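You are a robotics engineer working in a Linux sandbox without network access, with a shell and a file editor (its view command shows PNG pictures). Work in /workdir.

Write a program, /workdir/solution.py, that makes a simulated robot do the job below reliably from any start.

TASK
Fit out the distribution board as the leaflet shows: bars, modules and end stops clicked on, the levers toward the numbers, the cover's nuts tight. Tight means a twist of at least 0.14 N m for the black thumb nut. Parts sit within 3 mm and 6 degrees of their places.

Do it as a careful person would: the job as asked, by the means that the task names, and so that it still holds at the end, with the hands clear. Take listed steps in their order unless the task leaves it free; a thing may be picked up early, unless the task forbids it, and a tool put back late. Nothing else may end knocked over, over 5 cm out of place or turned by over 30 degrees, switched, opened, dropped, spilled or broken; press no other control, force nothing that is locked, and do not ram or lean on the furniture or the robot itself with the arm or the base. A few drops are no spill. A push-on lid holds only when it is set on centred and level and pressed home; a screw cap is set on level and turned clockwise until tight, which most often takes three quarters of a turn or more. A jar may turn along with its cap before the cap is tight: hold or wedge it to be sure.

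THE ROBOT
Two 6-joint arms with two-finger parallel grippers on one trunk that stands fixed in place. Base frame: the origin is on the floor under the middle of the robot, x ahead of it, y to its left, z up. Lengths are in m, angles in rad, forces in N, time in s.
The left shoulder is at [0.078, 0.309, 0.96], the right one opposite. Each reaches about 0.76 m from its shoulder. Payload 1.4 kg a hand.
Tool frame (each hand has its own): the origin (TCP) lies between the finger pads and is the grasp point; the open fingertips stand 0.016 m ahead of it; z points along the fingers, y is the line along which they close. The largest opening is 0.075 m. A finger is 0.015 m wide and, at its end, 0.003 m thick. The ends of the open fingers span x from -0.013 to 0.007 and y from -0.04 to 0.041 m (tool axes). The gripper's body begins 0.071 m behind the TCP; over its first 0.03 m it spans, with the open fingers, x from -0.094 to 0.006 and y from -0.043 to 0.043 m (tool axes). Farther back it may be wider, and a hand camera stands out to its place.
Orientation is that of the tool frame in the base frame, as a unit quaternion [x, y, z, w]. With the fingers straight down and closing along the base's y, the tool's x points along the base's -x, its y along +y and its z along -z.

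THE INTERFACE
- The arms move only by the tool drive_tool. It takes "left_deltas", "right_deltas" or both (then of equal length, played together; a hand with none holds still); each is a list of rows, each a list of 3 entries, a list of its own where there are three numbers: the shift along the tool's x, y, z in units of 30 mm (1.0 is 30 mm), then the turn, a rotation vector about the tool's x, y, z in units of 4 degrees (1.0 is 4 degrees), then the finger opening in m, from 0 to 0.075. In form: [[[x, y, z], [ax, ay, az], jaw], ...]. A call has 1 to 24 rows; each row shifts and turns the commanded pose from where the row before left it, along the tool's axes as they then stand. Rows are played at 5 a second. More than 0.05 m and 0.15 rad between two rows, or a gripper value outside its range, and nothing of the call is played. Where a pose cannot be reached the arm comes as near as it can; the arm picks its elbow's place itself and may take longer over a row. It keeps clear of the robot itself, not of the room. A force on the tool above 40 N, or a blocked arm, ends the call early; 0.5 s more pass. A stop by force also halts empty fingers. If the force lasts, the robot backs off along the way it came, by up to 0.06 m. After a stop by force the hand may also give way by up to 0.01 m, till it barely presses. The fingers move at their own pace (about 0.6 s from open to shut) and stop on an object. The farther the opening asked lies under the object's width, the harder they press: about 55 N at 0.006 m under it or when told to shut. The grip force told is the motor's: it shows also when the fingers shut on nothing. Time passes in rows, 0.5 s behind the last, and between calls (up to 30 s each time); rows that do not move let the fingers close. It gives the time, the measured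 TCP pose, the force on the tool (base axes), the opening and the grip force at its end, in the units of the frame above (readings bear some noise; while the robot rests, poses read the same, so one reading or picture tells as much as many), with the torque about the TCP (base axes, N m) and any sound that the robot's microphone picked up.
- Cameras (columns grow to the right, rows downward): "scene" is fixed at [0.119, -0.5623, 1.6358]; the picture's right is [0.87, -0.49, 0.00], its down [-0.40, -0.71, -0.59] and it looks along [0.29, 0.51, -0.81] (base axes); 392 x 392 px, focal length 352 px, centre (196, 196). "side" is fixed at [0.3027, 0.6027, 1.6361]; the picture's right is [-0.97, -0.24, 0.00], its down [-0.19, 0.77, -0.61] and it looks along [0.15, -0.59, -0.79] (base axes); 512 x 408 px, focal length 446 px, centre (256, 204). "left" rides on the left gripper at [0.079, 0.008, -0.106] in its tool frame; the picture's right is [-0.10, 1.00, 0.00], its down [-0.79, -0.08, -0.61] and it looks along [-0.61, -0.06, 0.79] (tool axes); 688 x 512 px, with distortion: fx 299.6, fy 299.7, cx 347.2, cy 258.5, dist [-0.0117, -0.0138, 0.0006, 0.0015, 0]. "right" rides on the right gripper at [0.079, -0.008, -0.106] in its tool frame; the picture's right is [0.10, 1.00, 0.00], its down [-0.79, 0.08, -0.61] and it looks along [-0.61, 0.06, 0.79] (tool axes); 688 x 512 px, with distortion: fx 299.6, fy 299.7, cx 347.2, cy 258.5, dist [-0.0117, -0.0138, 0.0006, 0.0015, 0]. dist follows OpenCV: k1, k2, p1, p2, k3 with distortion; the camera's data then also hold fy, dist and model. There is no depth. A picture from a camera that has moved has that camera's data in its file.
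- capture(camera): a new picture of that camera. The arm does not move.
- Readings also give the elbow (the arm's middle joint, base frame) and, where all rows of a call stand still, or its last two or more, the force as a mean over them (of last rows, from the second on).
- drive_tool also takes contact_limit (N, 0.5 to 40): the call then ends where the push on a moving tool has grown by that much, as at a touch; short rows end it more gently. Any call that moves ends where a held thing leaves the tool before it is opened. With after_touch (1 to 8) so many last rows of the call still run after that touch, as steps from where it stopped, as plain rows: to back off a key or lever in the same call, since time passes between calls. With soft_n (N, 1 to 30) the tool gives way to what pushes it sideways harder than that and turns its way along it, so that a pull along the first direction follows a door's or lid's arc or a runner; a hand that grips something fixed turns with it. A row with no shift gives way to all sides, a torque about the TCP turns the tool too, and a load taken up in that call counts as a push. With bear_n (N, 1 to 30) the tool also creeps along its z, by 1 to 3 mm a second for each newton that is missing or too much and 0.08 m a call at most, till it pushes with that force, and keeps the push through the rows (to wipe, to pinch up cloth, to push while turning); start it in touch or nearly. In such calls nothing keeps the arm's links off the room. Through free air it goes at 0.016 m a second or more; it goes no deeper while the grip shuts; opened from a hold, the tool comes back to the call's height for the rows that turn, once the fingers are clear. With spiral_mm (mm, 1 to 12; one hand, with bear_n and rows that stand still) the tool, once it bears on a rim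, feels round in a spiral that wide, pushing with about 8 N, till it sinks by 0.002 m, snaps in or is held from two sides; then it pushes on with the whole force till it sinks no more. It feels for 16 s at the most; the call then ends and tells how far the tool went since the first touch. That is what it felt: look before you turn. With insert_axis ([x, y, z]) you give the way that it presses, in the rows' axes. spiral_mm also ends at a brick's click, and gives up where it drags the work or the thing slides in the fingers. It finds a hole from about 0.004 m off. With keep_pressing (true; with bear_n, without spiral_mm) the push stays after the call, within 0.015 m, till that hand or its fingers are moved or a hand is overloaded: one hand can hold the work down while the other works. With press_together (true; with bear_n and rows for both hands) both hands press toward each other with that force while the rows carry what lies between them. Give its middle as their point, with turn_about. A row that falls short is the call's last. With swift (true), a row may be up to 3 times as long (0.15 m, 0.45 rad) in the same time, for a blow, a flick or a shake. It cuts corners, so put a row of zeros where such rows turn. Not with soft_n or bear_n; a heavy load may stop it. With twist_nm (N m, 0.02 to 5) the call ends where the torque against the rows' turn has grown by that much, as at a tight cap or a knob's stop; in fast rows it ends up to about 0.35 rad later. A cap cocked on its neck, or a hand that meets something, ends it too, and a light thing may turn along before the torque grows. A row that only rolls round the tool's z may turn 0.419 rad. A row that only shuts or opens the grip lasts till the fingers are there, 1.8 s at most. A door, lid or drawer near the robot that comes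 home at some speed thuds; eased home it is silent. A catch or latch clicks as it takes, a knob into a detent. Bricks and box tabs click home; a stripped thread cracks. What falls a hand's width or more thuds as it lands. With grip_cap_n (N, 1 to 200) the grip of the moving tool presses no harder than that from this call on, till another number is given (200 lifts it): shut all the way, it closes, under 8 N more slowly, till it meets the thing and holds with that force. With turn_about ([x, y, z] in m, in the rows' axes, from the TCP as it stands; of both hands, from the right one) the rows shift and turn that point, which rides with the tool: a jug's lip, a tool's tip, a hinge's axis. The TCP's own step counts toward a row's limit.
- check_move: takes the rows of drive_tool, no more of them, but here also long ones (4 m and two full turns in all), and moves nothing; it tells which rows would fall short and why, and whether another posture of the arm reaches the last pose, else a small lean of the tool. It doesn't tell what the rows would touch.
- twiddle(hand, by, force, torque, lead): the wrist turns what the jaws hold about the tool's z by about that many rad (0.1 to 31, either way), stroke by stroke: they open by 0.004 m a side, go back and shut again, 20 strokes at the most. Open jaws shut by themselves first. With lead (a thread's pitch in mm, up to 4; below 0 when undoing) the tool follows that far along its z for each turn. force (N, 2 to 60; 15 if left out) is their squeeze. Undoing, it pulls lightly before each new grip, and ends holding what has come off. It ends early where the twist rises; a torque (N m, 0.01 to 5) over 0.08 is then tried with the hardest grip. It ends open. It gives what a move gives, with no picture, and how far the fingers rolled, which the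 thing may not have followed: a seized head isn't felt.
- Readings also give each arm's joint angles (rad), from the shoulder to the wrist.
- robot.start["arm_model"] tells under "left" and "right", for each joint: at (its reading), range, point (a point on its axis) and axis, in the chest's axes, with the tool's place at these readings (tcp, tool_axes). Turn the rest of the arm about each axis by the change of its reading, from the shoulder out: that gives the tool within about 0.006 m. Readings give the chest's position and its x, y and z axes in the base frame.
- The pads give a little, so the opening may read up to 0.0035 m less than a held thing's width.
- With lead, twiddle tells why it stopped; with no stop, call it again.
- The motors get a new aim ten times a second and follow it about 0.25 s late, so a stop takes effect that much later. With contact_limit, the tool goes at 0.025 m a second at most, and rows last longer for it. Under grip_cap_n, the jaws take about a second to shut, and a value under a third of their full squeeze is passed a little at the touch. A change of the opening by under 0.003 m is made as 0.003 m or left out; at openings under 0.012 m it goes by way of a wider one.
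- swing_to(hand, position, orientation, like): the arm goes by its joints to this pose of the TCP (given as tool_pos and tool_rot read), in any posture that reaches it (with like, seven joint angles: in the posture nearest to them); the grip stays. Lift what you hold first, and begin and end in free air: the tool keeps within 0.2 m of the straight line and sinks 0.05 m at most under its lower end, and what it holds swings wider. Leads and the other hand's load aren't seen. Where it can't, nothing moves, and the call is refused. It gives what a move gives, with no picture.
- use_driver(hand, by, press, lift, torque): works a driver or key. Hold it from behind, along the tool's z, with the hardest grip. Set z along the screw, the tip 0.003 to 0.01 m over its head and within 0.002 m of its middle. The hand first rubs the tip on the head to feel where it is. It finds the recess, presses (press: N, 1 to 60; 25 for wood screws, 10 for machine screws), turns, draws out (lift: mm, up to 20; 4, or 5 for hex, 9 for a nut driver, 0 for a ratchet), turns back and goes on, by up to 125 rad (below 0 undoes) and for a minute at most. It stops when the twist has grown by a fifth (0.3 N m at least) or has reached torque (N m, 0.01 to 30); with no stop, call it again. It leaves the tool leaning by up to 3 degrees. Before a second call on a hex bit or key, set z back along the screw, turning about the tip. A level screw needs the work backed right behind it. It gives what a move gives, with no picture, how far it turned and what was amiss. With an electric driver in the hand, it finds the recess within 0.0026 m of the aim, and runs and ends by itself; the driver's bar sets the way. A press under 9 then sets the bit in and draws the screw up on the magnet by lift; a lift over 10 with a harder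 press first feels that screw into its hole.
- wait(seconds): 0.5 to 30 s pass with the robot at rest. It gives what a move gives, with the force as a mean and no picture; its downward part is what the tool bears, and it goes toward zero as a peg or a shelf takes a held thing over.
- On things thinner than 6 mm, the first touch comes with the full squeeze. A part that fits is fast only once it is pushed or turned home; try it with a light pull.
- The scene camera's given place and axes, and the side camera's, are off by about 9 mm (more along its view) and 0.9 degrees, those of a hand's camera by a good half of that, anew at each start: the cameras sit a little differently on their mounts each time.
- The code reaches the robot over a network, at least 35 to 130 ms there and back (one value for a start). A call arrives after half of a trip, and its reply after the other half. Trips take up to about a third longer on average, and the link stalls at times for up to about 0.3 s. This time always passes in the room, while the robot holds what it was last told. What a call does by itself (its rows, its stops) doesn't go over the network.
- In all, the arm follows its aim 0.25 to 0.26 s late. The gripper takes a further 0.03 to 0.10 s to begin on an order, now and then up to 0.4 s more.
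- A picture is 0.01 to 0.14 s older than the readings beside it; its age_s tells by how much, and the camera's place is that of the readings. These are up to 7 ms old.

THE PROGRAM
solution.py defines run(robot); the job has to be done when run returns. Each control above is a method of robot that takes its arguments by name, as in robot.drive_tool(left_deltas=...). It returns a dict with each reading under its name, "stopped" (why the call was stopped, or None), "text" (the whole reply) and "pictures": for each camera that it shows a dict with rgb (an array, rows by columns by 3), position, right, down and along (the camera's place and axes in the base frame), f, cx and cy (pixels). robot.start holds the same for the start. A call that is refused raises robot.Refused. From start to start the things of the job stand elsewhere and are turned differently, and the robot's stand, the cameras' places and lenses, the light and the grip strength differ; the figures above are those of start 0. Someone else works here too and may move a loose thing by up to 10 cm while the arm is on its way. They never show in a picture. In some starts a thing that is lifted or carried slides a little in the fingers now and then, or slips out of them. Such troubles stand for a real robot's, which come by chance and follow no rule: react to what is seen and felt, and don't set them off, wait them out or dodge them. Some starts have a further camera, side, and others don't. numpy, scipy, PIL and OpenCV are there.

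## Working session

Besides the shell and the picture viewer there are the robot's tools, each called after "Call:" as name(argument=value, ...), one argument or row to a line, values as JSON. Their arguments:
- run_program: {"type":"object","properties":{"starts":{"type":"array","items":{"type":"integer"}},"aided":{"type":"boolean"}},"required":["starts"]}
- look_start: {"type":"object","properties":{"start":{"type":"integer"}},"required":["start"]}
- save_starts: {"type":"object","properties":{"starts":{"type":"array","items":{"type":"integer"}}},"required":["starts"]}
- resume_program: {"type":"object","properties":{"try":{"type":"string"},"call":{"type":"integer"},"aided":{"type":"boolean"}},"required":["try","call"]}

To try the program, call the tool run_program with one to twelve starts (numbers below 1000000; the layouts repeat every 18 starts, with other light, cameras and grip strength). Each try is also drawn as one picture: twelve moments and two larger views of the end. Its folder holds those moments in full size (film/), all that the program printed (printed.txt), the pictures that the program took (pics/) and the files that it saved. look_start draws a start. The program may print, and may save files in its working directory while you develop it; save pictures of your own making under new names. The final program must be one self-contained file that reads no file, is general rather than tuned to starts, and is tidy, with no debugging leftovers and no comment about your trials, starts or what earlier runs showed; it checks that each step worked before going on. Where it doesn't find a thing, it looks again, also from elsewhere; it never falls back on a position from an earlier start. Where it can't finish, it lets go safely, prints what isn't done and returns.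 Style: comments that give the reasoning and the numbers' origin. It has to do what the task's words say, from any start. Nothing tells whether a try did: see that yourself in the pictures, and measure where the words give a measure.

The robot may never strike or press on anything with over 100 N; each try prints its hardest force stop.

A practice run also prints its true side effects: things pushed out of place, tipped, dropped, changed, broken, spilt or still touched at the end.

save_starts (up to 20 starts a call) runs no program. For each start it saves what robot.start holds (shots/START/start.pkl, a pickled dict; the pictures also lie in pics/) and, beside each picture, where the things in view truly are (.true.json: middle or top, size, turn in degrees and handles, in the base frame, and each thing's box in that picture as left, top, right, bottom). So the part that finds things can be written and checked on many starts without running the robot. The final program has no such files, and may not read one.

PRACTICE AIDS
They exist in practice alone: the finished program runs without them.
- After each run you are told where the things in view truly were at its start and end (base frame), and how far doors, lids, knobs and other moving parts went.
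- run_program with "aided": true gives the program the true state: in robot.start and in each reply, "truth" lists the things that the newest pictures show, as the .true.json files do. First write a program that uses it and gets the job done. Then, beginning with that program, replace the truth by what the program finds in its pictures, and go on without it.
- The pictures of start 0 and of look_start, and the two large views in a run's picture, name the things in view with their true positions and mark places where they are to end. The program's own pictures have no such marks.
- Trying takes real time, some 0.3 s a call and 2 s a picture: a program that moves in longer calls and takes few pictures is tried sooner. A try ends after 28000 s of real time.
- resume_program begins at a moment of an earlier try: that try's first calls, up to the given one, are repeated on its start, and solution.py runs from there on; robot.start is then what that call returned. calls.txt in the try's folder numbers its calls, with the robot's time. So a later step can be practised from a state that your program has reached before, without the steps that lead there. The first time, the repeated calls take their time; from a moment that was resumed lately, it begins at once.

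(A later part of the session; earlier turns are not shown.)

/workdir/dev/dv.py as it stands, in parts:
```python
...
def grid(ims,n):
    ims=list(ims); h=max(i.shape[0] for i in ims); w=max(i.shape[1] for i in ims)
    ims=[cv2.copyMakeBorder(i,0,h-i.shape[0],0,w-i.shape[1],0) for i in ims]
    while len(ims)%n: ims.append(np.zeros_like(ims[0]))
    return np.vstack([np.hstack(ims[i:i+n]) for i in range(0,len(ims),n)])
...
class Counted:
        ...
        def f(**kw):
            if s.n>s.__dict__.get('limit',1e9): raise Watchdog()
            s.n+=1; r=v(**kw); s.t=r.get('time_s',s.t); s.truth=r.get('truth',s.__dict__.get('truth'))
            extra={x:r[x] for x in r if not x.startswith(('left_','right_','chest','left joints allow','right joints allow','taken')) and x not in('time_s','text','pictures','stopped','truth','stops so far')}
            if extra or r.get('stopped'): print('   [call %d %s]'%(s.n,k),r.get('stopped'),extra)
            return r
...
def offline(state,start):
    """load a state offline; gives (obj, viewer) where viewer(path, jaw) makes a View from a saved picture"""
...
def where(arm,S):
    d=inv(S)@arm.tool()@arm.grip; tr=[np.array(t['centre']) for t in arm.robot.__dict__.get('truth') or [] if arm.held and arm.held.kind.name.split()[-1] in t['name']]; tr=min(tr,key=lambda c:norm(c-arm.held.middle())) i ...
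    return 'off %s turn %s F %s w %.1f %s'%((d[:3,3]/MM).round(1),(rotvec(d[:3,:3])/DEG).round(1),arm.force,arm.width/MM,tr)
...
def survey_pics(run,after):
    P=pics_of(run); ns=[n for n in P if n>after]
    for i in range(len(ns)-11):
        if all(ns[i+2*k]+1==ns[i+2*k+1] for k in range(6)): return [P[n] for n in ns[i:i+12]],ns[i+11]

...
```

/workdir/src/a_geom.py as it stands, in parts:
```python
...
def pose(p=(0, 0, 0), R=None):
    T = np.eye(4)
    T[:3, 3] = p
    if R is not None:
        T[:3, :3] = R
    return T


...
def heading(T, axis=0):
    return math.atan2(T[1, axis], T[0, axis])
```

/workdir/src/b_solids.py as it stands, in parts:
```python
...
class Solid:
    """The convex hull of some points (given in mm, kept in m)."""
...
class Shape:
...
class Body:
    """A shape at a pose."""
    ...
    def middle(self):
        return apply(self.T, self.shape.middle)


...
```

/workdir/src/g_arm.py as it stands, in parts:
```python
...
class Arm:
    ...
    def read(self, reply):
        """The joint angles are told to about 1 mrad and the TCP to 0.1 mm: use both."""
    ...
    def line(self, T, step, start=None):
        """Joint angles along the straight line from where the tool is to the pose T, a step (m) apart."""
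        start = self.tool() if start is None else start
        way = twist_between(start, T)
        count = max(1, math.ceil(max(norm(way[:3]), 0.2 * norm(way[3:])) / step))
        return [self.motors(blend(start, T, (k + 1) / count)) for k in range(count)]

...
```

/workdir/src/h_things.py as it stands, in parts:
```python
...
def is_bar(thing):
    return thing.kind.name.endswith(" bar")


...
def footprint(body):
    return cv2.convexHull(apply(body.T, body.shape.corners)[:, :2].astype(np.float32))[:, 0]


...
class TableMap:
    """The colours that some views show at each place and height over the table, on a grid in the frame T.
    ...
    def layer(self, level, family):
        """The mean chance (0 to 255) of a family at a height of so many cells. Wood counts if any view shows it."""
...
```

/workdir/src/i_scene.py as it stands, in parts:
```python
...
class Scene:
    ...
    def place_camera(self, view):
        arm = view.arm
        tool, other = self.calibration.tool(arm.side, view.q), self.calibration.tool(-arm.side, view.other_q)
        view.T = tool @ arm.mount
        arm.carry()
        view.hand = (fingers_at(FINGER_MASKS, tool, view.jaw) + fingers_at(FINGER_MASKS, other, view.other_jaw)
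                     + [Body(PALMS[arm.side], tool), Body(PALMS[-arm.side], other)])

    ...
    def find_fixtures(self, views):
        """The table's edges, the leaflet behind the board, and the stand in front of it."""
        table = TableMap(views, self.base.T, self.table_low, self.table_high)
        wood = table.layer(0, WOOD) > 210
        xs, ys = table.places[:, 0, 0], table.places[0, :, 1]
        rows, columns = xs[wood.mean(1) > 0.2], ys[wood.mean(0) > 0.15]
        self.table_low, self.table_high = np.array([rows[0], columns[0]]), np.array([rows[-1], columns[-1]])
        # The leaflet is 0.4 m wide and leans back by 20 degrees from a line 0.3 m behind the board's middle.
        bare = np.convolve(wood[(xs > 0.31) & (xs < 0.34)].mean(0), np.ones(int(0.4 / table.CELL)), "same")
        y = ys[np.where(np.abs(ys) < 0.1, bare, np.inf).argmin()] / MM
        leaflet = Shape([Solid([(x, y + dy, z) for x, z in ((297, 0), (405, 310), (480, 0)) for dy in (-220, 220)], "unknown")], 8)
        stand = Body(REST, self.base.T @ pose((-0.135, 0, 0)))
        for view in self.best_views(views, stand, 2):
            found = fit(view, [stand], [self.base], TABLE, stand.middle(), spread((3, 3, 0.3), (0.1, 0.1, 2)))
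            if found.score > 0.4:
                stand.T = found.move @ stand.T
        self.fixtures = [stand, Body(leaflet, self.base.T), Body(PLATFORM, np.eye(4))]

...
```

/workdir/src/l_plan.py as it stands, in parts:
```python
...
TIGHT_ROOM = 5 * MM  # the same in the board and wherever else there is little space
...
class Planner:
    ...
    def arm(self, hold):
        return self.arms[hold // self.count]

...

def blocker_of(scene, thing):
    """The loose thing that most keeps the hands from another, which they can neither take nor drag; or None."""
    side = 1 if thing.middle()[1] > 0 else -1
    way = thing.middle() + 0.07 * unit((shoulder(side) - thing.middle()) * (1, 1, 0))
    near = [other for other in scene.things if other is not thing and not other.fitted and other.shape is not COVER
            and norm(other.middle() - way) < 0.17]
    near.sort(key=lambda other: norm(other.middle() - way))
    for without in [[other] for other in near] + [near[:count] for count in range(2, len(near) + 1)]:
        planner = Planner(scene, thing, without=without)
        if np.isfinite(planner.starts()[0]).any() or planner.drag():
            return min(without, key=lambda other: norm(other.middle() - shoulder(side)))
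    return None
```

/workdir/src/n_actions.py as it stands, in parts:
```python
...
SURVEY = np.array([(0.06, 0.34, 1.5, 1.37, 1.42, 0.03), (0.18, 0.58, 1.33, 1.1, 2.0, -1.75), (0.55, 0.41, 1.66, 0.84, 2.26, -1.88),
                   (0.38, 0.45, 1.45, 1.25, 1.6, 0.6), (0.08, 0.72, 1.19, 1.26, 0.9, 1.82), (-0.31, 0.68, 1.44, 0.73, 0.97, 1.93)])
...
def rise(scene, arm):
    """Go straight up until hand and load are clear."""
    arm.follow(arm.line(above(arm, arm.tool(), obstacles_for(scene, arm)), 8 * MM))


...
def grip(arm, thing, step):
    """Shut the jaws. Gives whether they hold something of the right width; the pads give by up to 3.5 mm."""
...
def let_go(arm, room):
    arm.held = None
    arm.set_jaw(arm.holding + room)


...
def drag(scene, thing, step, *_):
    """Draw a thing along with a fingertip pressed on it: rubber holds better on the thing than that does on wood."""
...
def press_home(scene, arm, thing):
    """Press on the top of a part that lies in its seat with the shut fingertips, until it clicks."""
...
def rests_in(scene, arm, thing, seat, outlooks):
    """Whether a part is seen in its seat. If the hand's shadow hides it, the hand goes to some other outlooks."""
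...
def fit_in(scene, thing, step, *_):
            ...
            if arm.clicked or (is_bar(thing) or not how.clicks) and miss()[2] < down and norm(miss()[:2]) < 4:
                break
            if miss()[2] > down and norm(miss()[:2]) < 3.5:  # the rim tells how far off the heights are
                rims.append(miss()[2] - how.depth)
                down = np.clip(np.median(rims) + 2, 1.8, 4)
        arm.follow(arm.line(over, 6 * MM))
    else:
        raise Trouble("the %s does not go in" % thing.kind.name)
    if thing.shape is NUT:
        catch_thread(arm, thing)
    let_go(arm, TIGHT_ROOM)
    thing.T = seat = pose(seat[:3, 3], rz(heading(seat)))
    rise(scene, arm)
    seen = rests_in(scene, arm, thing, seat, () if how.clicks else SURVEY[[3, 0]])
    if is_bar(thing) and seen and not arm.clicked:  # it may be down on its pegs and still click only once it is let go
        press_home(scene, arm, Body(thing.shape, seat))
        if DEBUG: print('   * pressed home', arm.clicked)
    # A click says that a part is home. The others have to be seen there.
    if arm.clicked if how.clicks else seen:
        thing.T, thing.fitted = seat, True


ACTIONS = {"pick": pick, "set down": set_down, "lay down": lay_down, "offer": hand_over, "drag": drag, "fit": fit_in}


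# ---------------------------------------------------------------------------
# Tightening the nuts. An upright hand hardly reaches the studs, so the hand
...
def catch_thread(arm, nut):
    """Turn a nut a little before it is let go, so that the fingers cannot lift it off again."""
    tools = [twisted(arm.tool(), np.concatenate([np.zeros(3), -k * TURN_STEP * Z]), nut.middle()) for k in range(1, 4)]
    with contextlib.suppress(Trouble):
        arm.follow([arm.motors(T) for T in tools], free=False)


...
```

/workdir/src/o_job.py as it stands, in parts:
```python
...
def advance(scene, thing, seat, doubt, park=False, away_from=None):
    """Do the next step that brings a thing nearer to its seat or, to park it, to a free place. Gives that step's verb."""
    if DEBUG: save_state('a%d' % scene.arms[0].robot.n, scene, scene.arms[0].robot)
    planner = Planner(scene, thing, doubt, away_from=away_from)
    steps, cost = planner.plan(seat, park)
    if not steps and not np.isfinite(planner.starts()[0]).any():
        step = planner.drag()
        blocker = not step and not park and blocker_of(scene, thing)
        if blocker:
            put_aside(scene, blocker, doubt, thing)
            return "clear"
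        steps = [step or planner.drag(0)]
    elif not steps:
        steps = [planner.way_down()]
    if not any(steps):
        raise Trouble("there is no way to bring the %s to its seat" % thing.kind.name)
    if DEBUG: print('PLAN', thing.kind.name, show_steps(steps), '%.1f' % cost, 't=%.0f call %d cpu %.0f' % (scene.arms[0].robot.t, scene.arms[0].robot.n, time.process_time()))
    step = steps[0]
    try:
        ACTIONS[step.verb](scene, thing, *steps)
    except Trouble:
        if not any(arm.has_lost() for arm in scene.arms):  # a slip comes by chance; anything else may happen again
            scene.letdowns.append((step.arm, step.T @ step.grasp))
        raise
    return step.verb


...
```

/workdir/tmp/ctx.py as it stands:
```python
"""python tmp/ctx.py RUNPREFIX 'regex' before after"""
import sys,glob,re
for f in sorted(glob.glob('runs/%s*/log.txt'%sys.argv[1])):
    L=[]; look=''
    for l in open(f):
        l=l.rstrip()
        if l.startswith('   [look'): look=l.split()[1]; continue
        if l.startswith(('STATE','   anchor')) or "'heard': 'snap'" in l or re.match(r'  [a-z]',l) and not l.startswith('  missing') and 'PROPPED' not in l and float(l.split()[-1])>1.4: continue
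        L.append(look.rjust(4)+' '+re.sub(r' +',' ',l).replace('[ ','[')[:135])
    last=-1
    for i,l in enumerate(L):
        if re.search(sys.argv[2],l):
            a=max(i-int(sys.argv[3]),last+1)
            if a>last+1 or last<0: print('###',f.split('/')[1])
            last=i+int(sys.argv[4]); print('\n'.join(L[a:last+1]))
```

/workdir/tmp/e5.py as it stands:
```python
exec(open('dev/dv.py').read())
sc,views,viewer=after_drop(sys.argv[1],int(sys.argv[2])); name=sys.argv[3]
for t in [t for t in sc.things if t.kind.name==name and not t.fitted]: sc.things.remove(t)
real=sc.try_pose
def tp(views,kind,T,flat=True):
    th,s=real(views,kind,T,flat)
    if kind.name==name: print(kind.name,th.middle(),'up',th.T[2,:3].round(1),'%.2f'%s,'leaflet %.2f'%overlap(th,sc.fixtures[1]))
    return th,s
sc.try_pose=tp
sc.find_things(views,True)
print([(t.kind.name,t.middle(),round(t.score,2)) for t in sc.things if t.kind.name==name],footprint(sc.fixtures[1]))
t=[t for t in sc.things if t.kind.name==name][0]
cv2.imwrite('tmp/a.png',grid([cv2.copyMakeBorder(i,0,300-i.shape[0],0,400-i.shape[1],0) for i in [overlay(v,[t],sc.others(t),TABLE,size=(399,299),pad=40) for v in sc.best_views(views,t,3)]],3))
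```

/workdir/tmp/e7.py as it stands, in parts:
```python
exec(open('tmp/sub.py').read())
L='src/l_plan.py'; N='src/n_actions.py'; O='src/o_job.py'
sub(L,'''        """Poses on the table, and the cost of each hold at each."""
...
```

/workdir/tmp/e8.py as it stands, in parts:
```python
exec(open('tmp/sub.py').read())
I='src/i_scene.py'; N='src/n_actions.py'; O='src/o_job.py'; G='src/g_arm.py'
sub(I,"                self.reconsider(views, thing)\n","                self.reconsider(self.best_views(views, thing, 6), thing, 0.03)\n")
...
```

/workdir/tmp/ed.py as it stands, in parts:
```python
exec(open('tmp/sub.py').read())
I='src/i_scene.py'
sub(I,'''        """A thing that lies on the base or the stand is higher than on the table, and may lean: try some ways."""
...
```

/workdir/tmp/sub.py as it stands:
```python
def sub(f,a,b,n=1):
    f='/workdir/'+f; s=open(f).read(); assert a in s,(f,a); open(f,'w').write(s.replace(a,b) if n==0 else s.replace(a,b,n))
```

View /workdir/tmp/a.png

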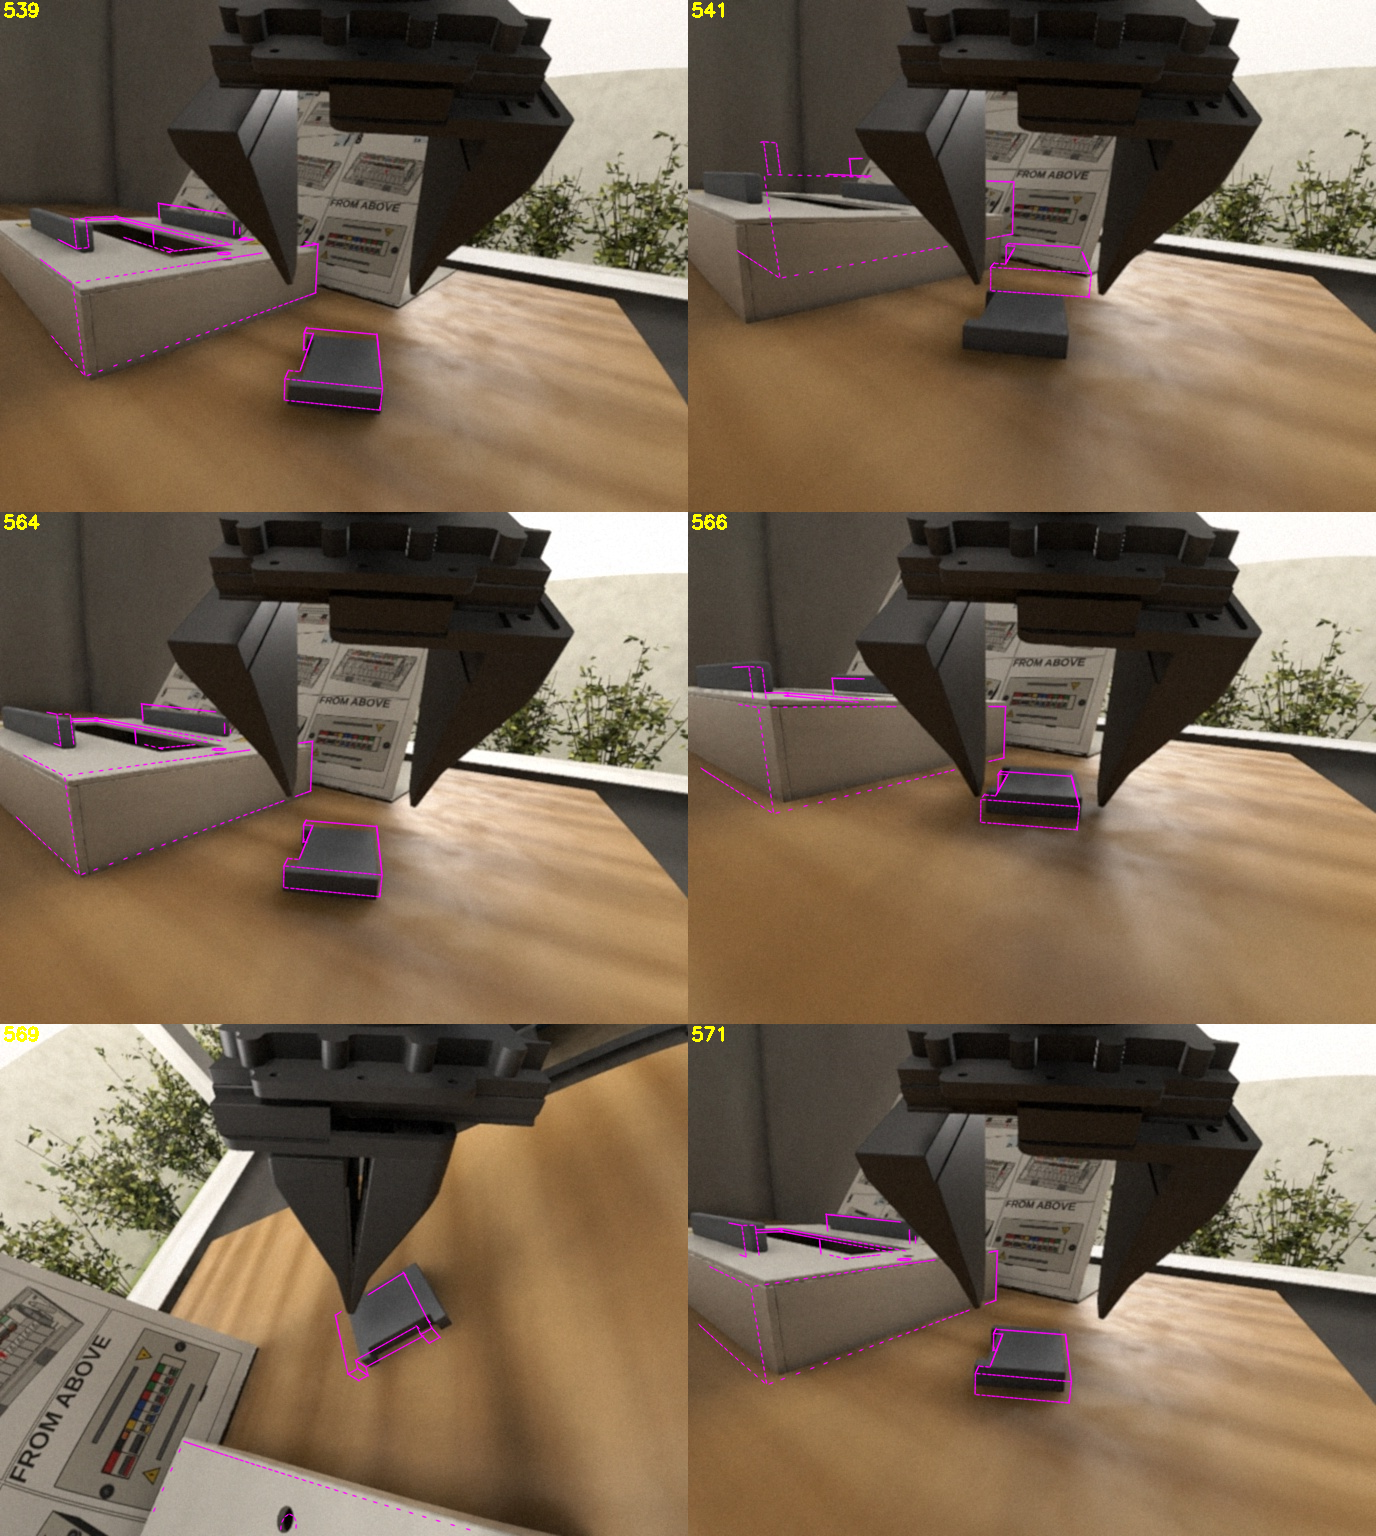

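```bash
cd /workdir && sed -i "1s#.*#exec(open('dev/head.txt').read())#" tmp/e5.py && python tmp/e5.py 052_start125 304 'leakage breaker' 2>&1 | sort -k11 -n | tail -32 | cut -c1-200
```

```text
leakage breaker [0.781 0.168 0.778] up [ 0.8  0.  -0.6] 0.83 leaflet 0.00
leakage breaker [0.781 0.168 0.778] up [ 0.8  0.  -0.6] 0.83 leaflet 0.00
leakage breaker [0.821 0.161 0.758] up [ 0. -1.  0.] 0.83 leaflet 0.00
leakage breaker [0.821 0.161 0.758] up [ 0. -1.  0.] 0.83 leaflet 0.00
leakage breaker [ 0.429 -0.153  0.758] up [0. 1. 0.] 0.84 leaflet 0.00
leakage breaker [0.817 0.169 0.778] up [ 0.8  0.  -0.6] 0.84 leaflet 0.00
leakage breaker [0.817 0.169 0.778] up [ 0.8  0.  -0.6] 0.84 leaflet 0.00
leakage breaker [ 0.724 -0.309  0.758] up [0. 1. 0.] 0.85 leaflet 0.00
leakage breaker [ 0.724 -0.309  0.758] up [0. 1. 0.] 0.85 leaflet 0.00
leakage breaker [0.829 0.161 0.758] up [ 0. -1.  0.] 0.85 leaflet 0.00
leakage breaker [ 0.727 -0.303  0.765] up [-0.   1.  -0.3] 0.86 leaflet 0.00
leakage breaker [0.773 0.172 0.776] up [-0.2  0.  -1. ] 0.86 leaflet 0.00
leakage breaker [0.773 0.172 0.776] up [-0.2  0.  -1. ] 0.86 leaflet 0.00
leakage breaker [ 0.72  -0.313  0.778] up [-0.8  0.  -0.6] 0.87 leaflet 0.00
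leakage breaker [ 0.72  -0.313  0.778] up [-0.8  0.  -0.6] 0.87 leaflet 0.00
leakage breaker [0.804 0.172 0.778] up [ 0.8  0.  -0.6] 0.88 leaflet 0.00
leakage breaker [0.804 0.172 0.778] up [ 0.8  0.  -0.6] 0.88 leaflet 0.00
leakage breaker [ 0.417 -0.149  0.801] up [ 0.  -0.4  0.9] 0.60 leaflet 0.00
leakage breaker [0.841 0.153 0.758] up [ 0. -1.  0.] 0.90 leaflet 0.00
leakage breaker [0.817 0.173 0.776] up [-0.2  0.  -1. ] 0.92 leaflet 0.00
leakage breaker [0.817 0.173 0.776] up [-0.2  0.  -1. ] 0.92 leaflet 0.00
leakage breaker [ 0.728 -0.301  0.758] up [0. 1. 0.] 0.95 leaflet 0.00
leakage breaker [ 0.728 -0.301  0.758] up [0. 1. 0.] 0.95 leaflet 0.00
leakage breaker [ 0.433 -0.149  0.758] up [0. 1. 0.] 0.97 leaflet 0.00
leakage breaker [ 0.435 -0.142  0.784] up [-0.  1. -0.] 1.01 leaflet 0.00
leakage breaker [0.833 0.174 0.778] up [ 0.8 -0.  -0.6] 1.04 leaflet 0.00
leakage breaker [0.833 0.174 0.778] up [ 0.8 -0.  -0.6] 1.04 leaflet 0.00
leakage breaker [ 0.427 -0.137  0.792] up [-0.  -1.  -0.3] 1.06 leaflet 0.00
leakage breaker [0.791 0.17  0.778] up [ 0.8  0.  -0.6] 1.12 leaflet 0.00
leakage breaker [0.791 0.17  0.778] up [ 0.8  0.  -0.6] 1.12 leaflet 0.00
leakage breaker [0.804 0.173 0.776] up [-0.2  0.  -1. ] 1.15 leaflet 0.00
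leakage breaker [0.804 0.173 0.776] up [-0.2  0.  -1. ] 1.15 leaflet 0.00
```

```bash
cd /workdir && python tmp/e5.py 052_start125 304 'leakage breaker' 2>&1 | tail -5 | cut -c1-200; python - <<'EOF'
exec(open('dev/head.txt').read())
for s in range(120,132):
    sc,_=offline('runs/052_start%d/p0.state'%s,s); f=footprint(Body(sc.fixtures[1].shape,np.eye(4))); print(s,sc.base.T[:2,3],'leaflet Y',f[:,1].min().round(3),f[:,1].max().round(3),sc.table_low,sc.table_high,'max X',max((inv(sc.base.T)@np.append(t.middle(),1))[0] for t in sc.things).round(3))
EOF
```

```text
leakage breaker [0.773 0.172 0.776] up [-0.2  0.  -1. ] 0.86 leaflet 0.00
[('leakage breaker', array([0.804, 0.173, 0.776]), 1.1)] [[ 0.964 -0.345]
 [ 0.958  0.095]
 [ 0.775  0.092]
 [ 0.781 -0.348]]
120 [ 0.488 -0.037] leaflet Y -0.248 0.192 [-0.204 -0.38 ] [0.376 0.598] max X 0.223
121 [ 0.495 -0.038] leaflet Y -0.222 0.218 [-0.204 -0.38 ] [0.378 0.598] max X 0.228
122 [ 0.493 -0.039] leaflet Y -0.308 0.132 [-0.206 -0.38 ] [0.378 0.598] max X 0.185
123 [0.481 0.016] leaflet Y -0.202 0.238 [-0.206 -0.38 ] [0.378 0.598] max X 0.241
124 [0.495 0.017] leaflet Y -0.228 0.212 [-0.206 -0.38 ] [0.378 0.598] max X 0.212
125 [ 0.48  -0.032] leaflet Y -0.32 0.12 [-0.204 -0.38 ] [0.374 0.598] max X 0.262
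126 [ 0.484 -0.046] leaflet Y -0.32 0.12 [-0.204 -0.38 ] [0.376 0.598] max X 0.231
127 [ 0.489 -0.091] leaflet Y -0.32 0.12 [-0.204 -0.378] [0.378 0.598] max X 0.281
128 [ 0.478 -0.039] leaflet Y -0.21 0.23 [-0.206 -0.38 ] [0.374 0.598] max X 0.256
129 [ 0.54  -0.135] leaflet Y -0.226 0.214 [-0.208 -0.38 ] [0.376 0.598] max X 0.245
130 [ 0.476 -0.084] leaflet Y -0.186 0.254 [-0.206 -0.38 ] [0.37  0.598] max X 0.205
131 [ 0.475 -0.038] leaflet Y -0.22 0.22 [-0.204 -0.382] [0.374 0.598] max X 0.249
```

View /workdir/tmp/a.png

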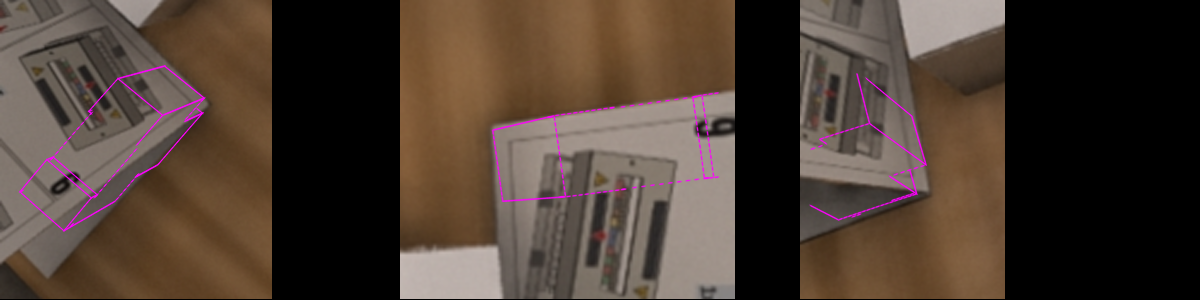

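```bash
cd /workdir && python - <<'EOF'
exec(open('tmp/sub.py').read())
sub('src/i_scene.py','''        bare = np.convolve(wood[(xs > 0.31) & (xs < 0.34)].mean(0), np.ones(int(0.4 / table.CELL)), "same")
        y = ys[np.where(np.abs(ys) < 0.1, bare, np.inf).argmin()] / MM
''','''        covered = table.layer(0, WOOD)[(xs > 0.31) & (xs < 0.34)] < 120
        covered = np.convolve(covered.mean(0), np.ones(int(0.4 / table.CELL)), "same")
        y = ys[np.where(np.abs(ys) < 0.1, covered, 0).argmax()] / MM
''')
EOF
cat > tmp/e6.py <<'EOF'
exec(open('dev/head.txt').read())
ims=[]
for s in map(int,sys.argv[1:]):
    run='052_start%d'%s; pics,last=survey_pics(run,10)
    sc,viewer=offline('runs/%s/p0.state'%run,s); views=[]
    for l,r in zip(pics[::2],pics[1::2]):
        viewer(r,.012); views+=[viewer(l,.012),viewer(r,.012)]
    for v in views: sc.place_camera(v)
    t=TableMap(views,sc.base.T,(-0.3,-0.6),(0.38,0.6)); ims.append(t.layer(0,WOOD)[::-1,::-1][:130].copy())
    sc.table_low, sc.table_high = np.array([-0.3, -0.6]), np.array([0.38, 0.6])
    sc.find_fixtures(views); f=footprint(Body(sc.fixtures[1].shape,np.eye(4))); print(s,f[:,1].mean().round(3))
    for y in (f[:,1].min(),f[:,1].max()): cv2.line(ims[-1],(int((0.66-y)/0.002),0),(int((0.66-y)/0.002),40),0)
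cv2.imwrite('tmp/a.png',grid([cv2.cvtColor(i,8) for i in ims],2))
EOF
python tmp/e6.py 120 121 122 123 124 125 126 127 128 129 130 131
```

```text
120 -0.026
121 -0.004
122 -0.086
123 0.018
124 -0.006
125 -0.054
126 -0.03
127 -0.1
128 0.03
129 0.006
130 0.05
131 -0.068
```

View /workdir/tmp/a.png

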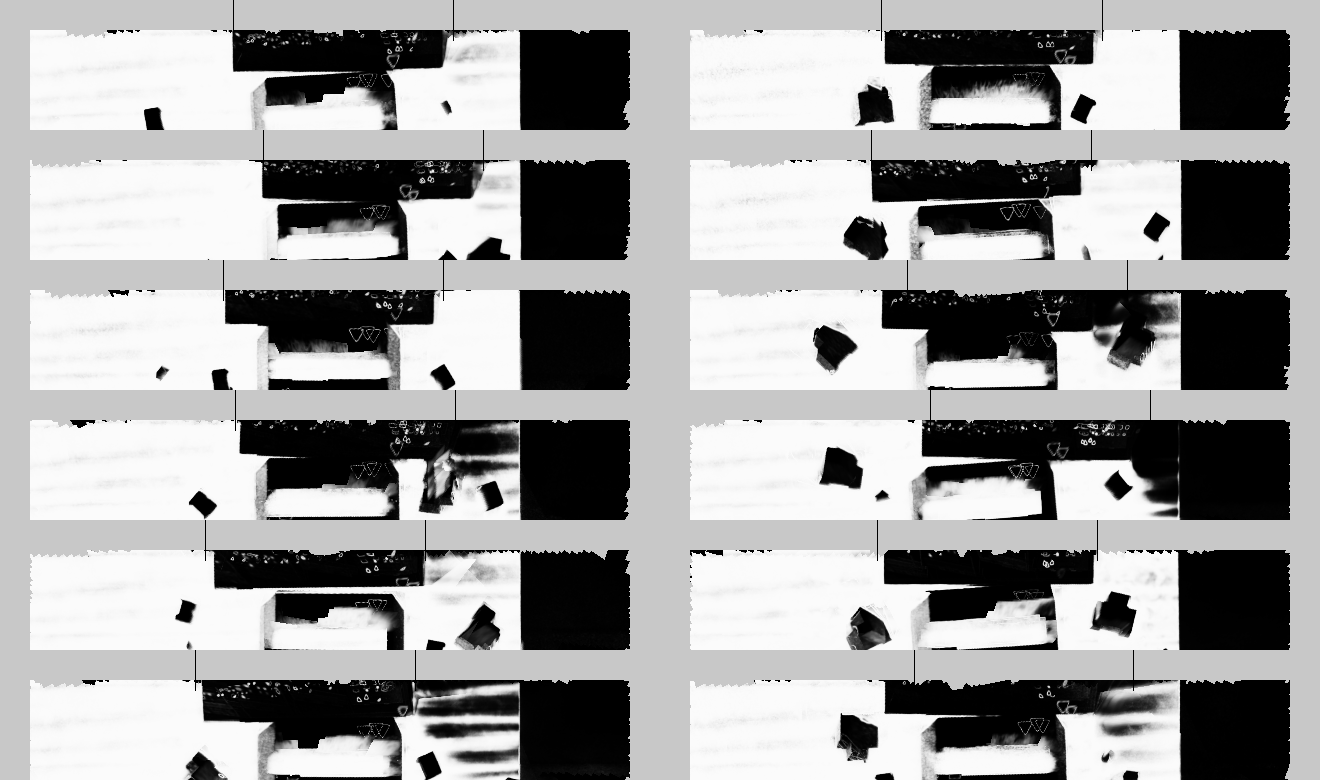

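```bash
cd /workdir && python - <<'EOF'
exec(open('tmp/sub.py').read())
sub('src/i_scene.py','''        # The leaflet is 0.4 m wide and leans back by 20 degrees from a line 0.3 m behind the board's middle.
        covered = table.layer(0, WOOD)[(xs > 0.31) & (xs < 0.34)] < 120
        covered = np.convolve(covered.mean(0), np.ones(int(0.4 / table.CELL)), "same")
        y = ys[np.where(np.abs(ys) < 0.1, covered, 0).argmax()] / MM
        leaflet = Shape([Solid([(x, y + dy, z) for x, z in ((297, 0), (405, 310), (480, 0)) for dy in (-220, 220)], "unknown")], 8)
''','''        # The leaflet leans back by 20 degrees from a line 0.3 m behind the board's middle, as far as no wood shows there.
        bare = ys[table.layer(0, WOOD)[(xs > 0.31) & (xs < 0.34)].mean(0) > 120] / MM
        ends = bare[bare < -100].max() - 8, bare[bare > 100].min() + 8
        leaflet = Shape([Solid([(x, y, z) for x, z in ((297, 0), (405, 310), (480, 0)) for y in ends], "unknown")], 8)
''')
sub('src/n_actions.py','''    if thing.shape is NUT:
        catch_thread(arm, thing)
    let_go(arm, TIGHT_ROOM)
    thing.T = seat = pose(seat[:3, 3], rz(heading(seat)))
    rise(scene, arm)
    seen = rests_in(scene, arm, thing, seat, () if how.clicks else SURVEY[[3, 0]])
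    if is_bar(thing) and seen and not arm.clicked:  # it may be down on its pegs and still click only once it is let go
        press_home(scene, arm, Body(thing.shape, seat))
        if DEBUG: print('   * pressed home', arm.clicked)
    # A click says that a part is home. The others have to be seen there.
    if arm.clicked if how.clicks else seen:
        thing.T, thing.fitted = seat, True
''','''    if thing.shape is NUT:
        catch_thread(arm, thing)
    # A click says that a part is home. The others have to be seen there.
    thing.T = seat = pose(seat[:3, 3], rz(heading(seat)))
    thing.fitted = arm.clicked and how.clicks
    let_go(arm, TIGHT_ROOM)
    rise(scene, arm)
    if not how.clicks:
        thing.fitted = rests_in(scene, arm, thing, seat, SURVEY[[3, 0]])
    else:
        # A bar may be down on its pegs and still click only once it is let go.
        if not arm.clicked and rests_in(scene, arm, thing, seat, ()) and is_bar(thing):
            press_home(scene, arm, Body(thing.shape, seat))
            if DEBUG: print('   * pressed home', arm.clicked)
        thing.fitted = arm.clicked
    if thing.fitted:
        thing.T = seat
''')
sub('src/o_job.py','''        blocker = not step and not park and blocker_of(scene, thing)
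''','''        # A drag may tip a thing or leave it behind, so after a failure the way is rather cleared for a grip.
        blocker = (doubt or not step) and not park and blocker_of(scene, thing, not step)
''')
sub('src/l_plan.py','''def blocker_of(scene, thing):
    """The loose thing that most keeps the hands from another, which they can neither take nor drag; or None."""''','''def blocker_of(scene, thing, or_drag):
    """The loose thing that most keeps the hands from taking another, or with `or_drag` from even dragging it; or None."""''')
sub('src/l_plan.py','''.any() or planner.drag():''','''.any() or or_drag and planner.drag():''')
EOF
python tmp/e6.py 122 125 127 131; grep -c "'heard': '[^']*pop" runs/052*/log.txt; grep -h -B3 -A3 "'heard': '[^']*pop" runs/05*/log.txt | cut -c1-150 | head -20; python tmp/ctx.py 052 'does not see|has missed|in the way of|does not go in' 3 0 | cut -c1-140 | head -60
```

```text
122 -0.077
125 -0.076
127 -0.233
131 -0.062
runs/052_start120/log.txt:0
runs/052_start121/log.txt:1
runs/052_start122/log.txt:0
runs/052_start123/log.txt:0
runs/052_start124/log.txt:0
runs/052_start125/log.txt:0
runs/052_start126/log.txt:0
runs/052_start127/log.txt:0
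runs/052_start128/log.txt:1
runs/052_start129/log.txt:0
runs/052_start130/log.txt:0
runs/052_start131/log.txt:0
   lowered off [-0.1  1.3  3.3] turn [ 0.4 -0.2  0.1] F [-4.6 -3.1  3.5] w 12.1 [ 0.389 -0.327  0.743] aim [0. 0.]
   [call 78 drive_tool] None {'heard': 'snap'}
   pressed off [-0.3 -0.7  0.3] turn [-0.2 -0.  -0.3] F [2.1 1.1 0.4] w 12.1 [ 0.389 -0.327  0.743] True
   [call 79 drive_tool] None {'heard': 'pop'}
   [call 80 drive_tool] None {'heard': 'snap'}
   anchor 0.82/450 [-0.264  0.124  0.595] [0.031 0.038 0.009]
   [look 81 right]
--
   lowered off [0.4 0.1 2.5] turn [ 0.2  0.  -0. ] F [-10.   -3.6   4.1] w 12.3 [0.437 0.124 0.743] aim [0. 0.]
   [call 67 drive_tool] None {'heard': 'snap'}
   pressed off [-0.3  0.4 -0.5] turn [ 0.2 -0.  -0.2] F [12.1  5.2  1.3] w 12.3 [0.437 0.124 0.743] True
   [call 68 drive_tool] None {'heard': 'pop'}
   [call 69 drive_tool] None {'heard': 'snap'}
   anchor 0.78/450 [-0.198  0.308  0.371] [0.068 0.024 0.003]
   [look 70 right]
--
   [look 835 left]
   locate end stop edges 0.59/46 colours 0.84 shown 1.00 [-2.165 -0.161  1.412] [ 0.337 -2.253 -0.993]
   closed 47.1 on 48.0 miss [-0.766 -2.891  1.452]
   [call 841 drive_tool] None {'heard': 'pop'}
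### 052_start120
 176  settle 4 [-1.453 0.006 -0.607] miss 1.5 room 1.11 [0.1 -1.4 1.6]
 176  hover off [1.5 -1.1 24.4] turn [0.1 0.3 -0. ] F [0.1 -1.4 1.6] w 13.2 [0.408 0.017 0.78 ]
 176  lowered off [1.6 -2.8 19.9] turn [-0.6 0.3 -0.1] F [-3.3 3.3 11.5] w 13.2 [0.409 0.017 0.777] aim [1.5 -1.8]
 176 cable entry: the cable entry does not go in
### 052_start124
 815 PLAN cover fiL52/6 1.0 t=1341 call 815 cpu 284
 815  held cover edges 0.59/0 colours 0.79 shown 1.00 [-4.7 0.1 0.5][0.3 1.2 -0.6] wide 0.62 [-4.6 -0.2 0.6][0.1 1.3 -0.5]
 817  held cover edges 0.62/0 colours 0.74 shown 0.92 [-4.4 -0.5 0.8][-0.1 1.1 -0.3] wide 0.61 [-4.6 -0.2 0.7][0.1 1.1 -0.4]
 820 cover: something is in the way of the cover
### 052_start127
 169  locate cable entry edges 0.76/28 colours 0.97 shown 0.53 [-0.092 0.224 -0.273] [0.087 0.073 -0.158]
 169  settle 3 [-0.348 -1.06 -2.835] miss 3.0 room 0.23 [-3.9 -5.6 -6.7]
 169  closed 4.3 on 14.0 miss [-1.552 8.033 -14.148]
 169 cable entry: the right hand has missed the cable entry
### 052_start127
 183  locate cable entry edges 0.76/29 colours 0.95 shown 0.52 [-0.094 0.37 -0.107] [0.262 0.029 -0.164]
 183  settle 3 [-0.198 -1.194 -4.125] miss 4.3 room 0.27 [-2.7 -5. -1. ]
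 183  closed 4.3 on 14.0 miss [-1.272 6.732 -13.466]
 183 cable entry: the right hand has missed the cable entry
### 052_start127
 866  locate busbar edges 0.67/170 colours 0.52 shown 1.00 [-0.465 -0.314 0.976] [0.166 0.25 0.169]
 866  settle 3 [1.565 -0.347 5.012] miss 5.3 room 0.55 [2.4 -0.9 -1.4]
 866  closed 10.2 on 20.4 miss [-4.699 1.573 -0.746]
 866 busbar: the left hand has missed the busbar
### 052_start128
 606  held green breaker edges 0.81/0 colours 0.89 shown 1.00 [0. 0. -0.7][0. -0.1 -0. ] wide 0.81 [0. 0. -0.7][0.1 -0.2 -0. ]
 609  * alike green breaker 1.70 yel 1.34 yel 1.14 blu 1.45 blu 1.15 red 1.25 red 1.14 gre 1.30
 609  held green breaker edges 0.86/0 colours 0.82 shown 0.74 [-0. 0.1 -0.6][-0. -0.1 -0. ] wide 0.86 [0.1 0.1 -0.8][0. -0.2 -0. ]
 614 green breaker: something is in the way of the green breaker
### 052_start129
 739  held end stop edges 0.89/0 colours 0.84 shown 1.00 [-0.9 -0.1 -0.2][0. -0.1 -0.1] wide 0.90 [-0.7 -0.1 -0.4][-0.2 -0.4 -0.3]
 743  locate end stop edges 0.92/50 colours 0.02 shown 0.97 [-2.338 -2.388 0.469] [-0.946 -0.156 -0.909]
 743  * offered 0.68 0.81 0.93 0.95 0.82 0.72 0.58
 743 end stop: the left hand does not see the end stop
### 052_start130
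 582  held end stop edges 0.91/0 colours 0.82 shown 1.00 [-0.5 -0.1 -0.3][0. 0.2 -0.1] wide 0.91 [-0.4 -0. -0.4][-0.2 0.2 -0.3]
 587  locate end stop edges 0.81/42 colours 0.02 shown 0.96 [-0.808 -3.061 1.033] [-1.419 -0.343 -0.143]
 587  * offered 0.46 0.63 0.82 0.83 0.55 0.55 0.48
 587 end stop: the left hand does not see the end stop
### 052_start130
 587  held end stop edges 0.90/0 colours 0.83 shown 1.00 [-0.4 0. -0.6][0. 1. -0.] wide 0.87 [-0.6 -0.1 -0.4][0.7 1.4 0.4]
 592  locate end stop edges 0.91/44 colours 0.03 shown 0.97 [-0.4 -1.542 0.278] [-2.116 0.824 0.459]
 592  * offered 0.66 0.81 0.93 0.95 0.92 0.77 0.51
 592 end stop: the left hand does not see the end stop
### 052_start131
1269  hover off [1.5 -3.1 8.8] turn [0.2 -0.2 -0. ] F [1.4 1.5 0.6] w 20.4 [0.485 0.093 0.817]
1269  lowered off [1.1 -2.2 3.1] turn [0.1 -0.4 0.1] F [2.8 1.5 2.1] w 20.4 [0.485 0.093 0.817] aim [0.5 -1.3]
1269  pressed off [2.7 2.4 4.8] turn [0.2 -0.3 0.7] F [-2.6 -1.6 -0.6] w 20.4 [0.485 0.093 0.817] False
1269 thumb nut: the thumb nut does not go in
```

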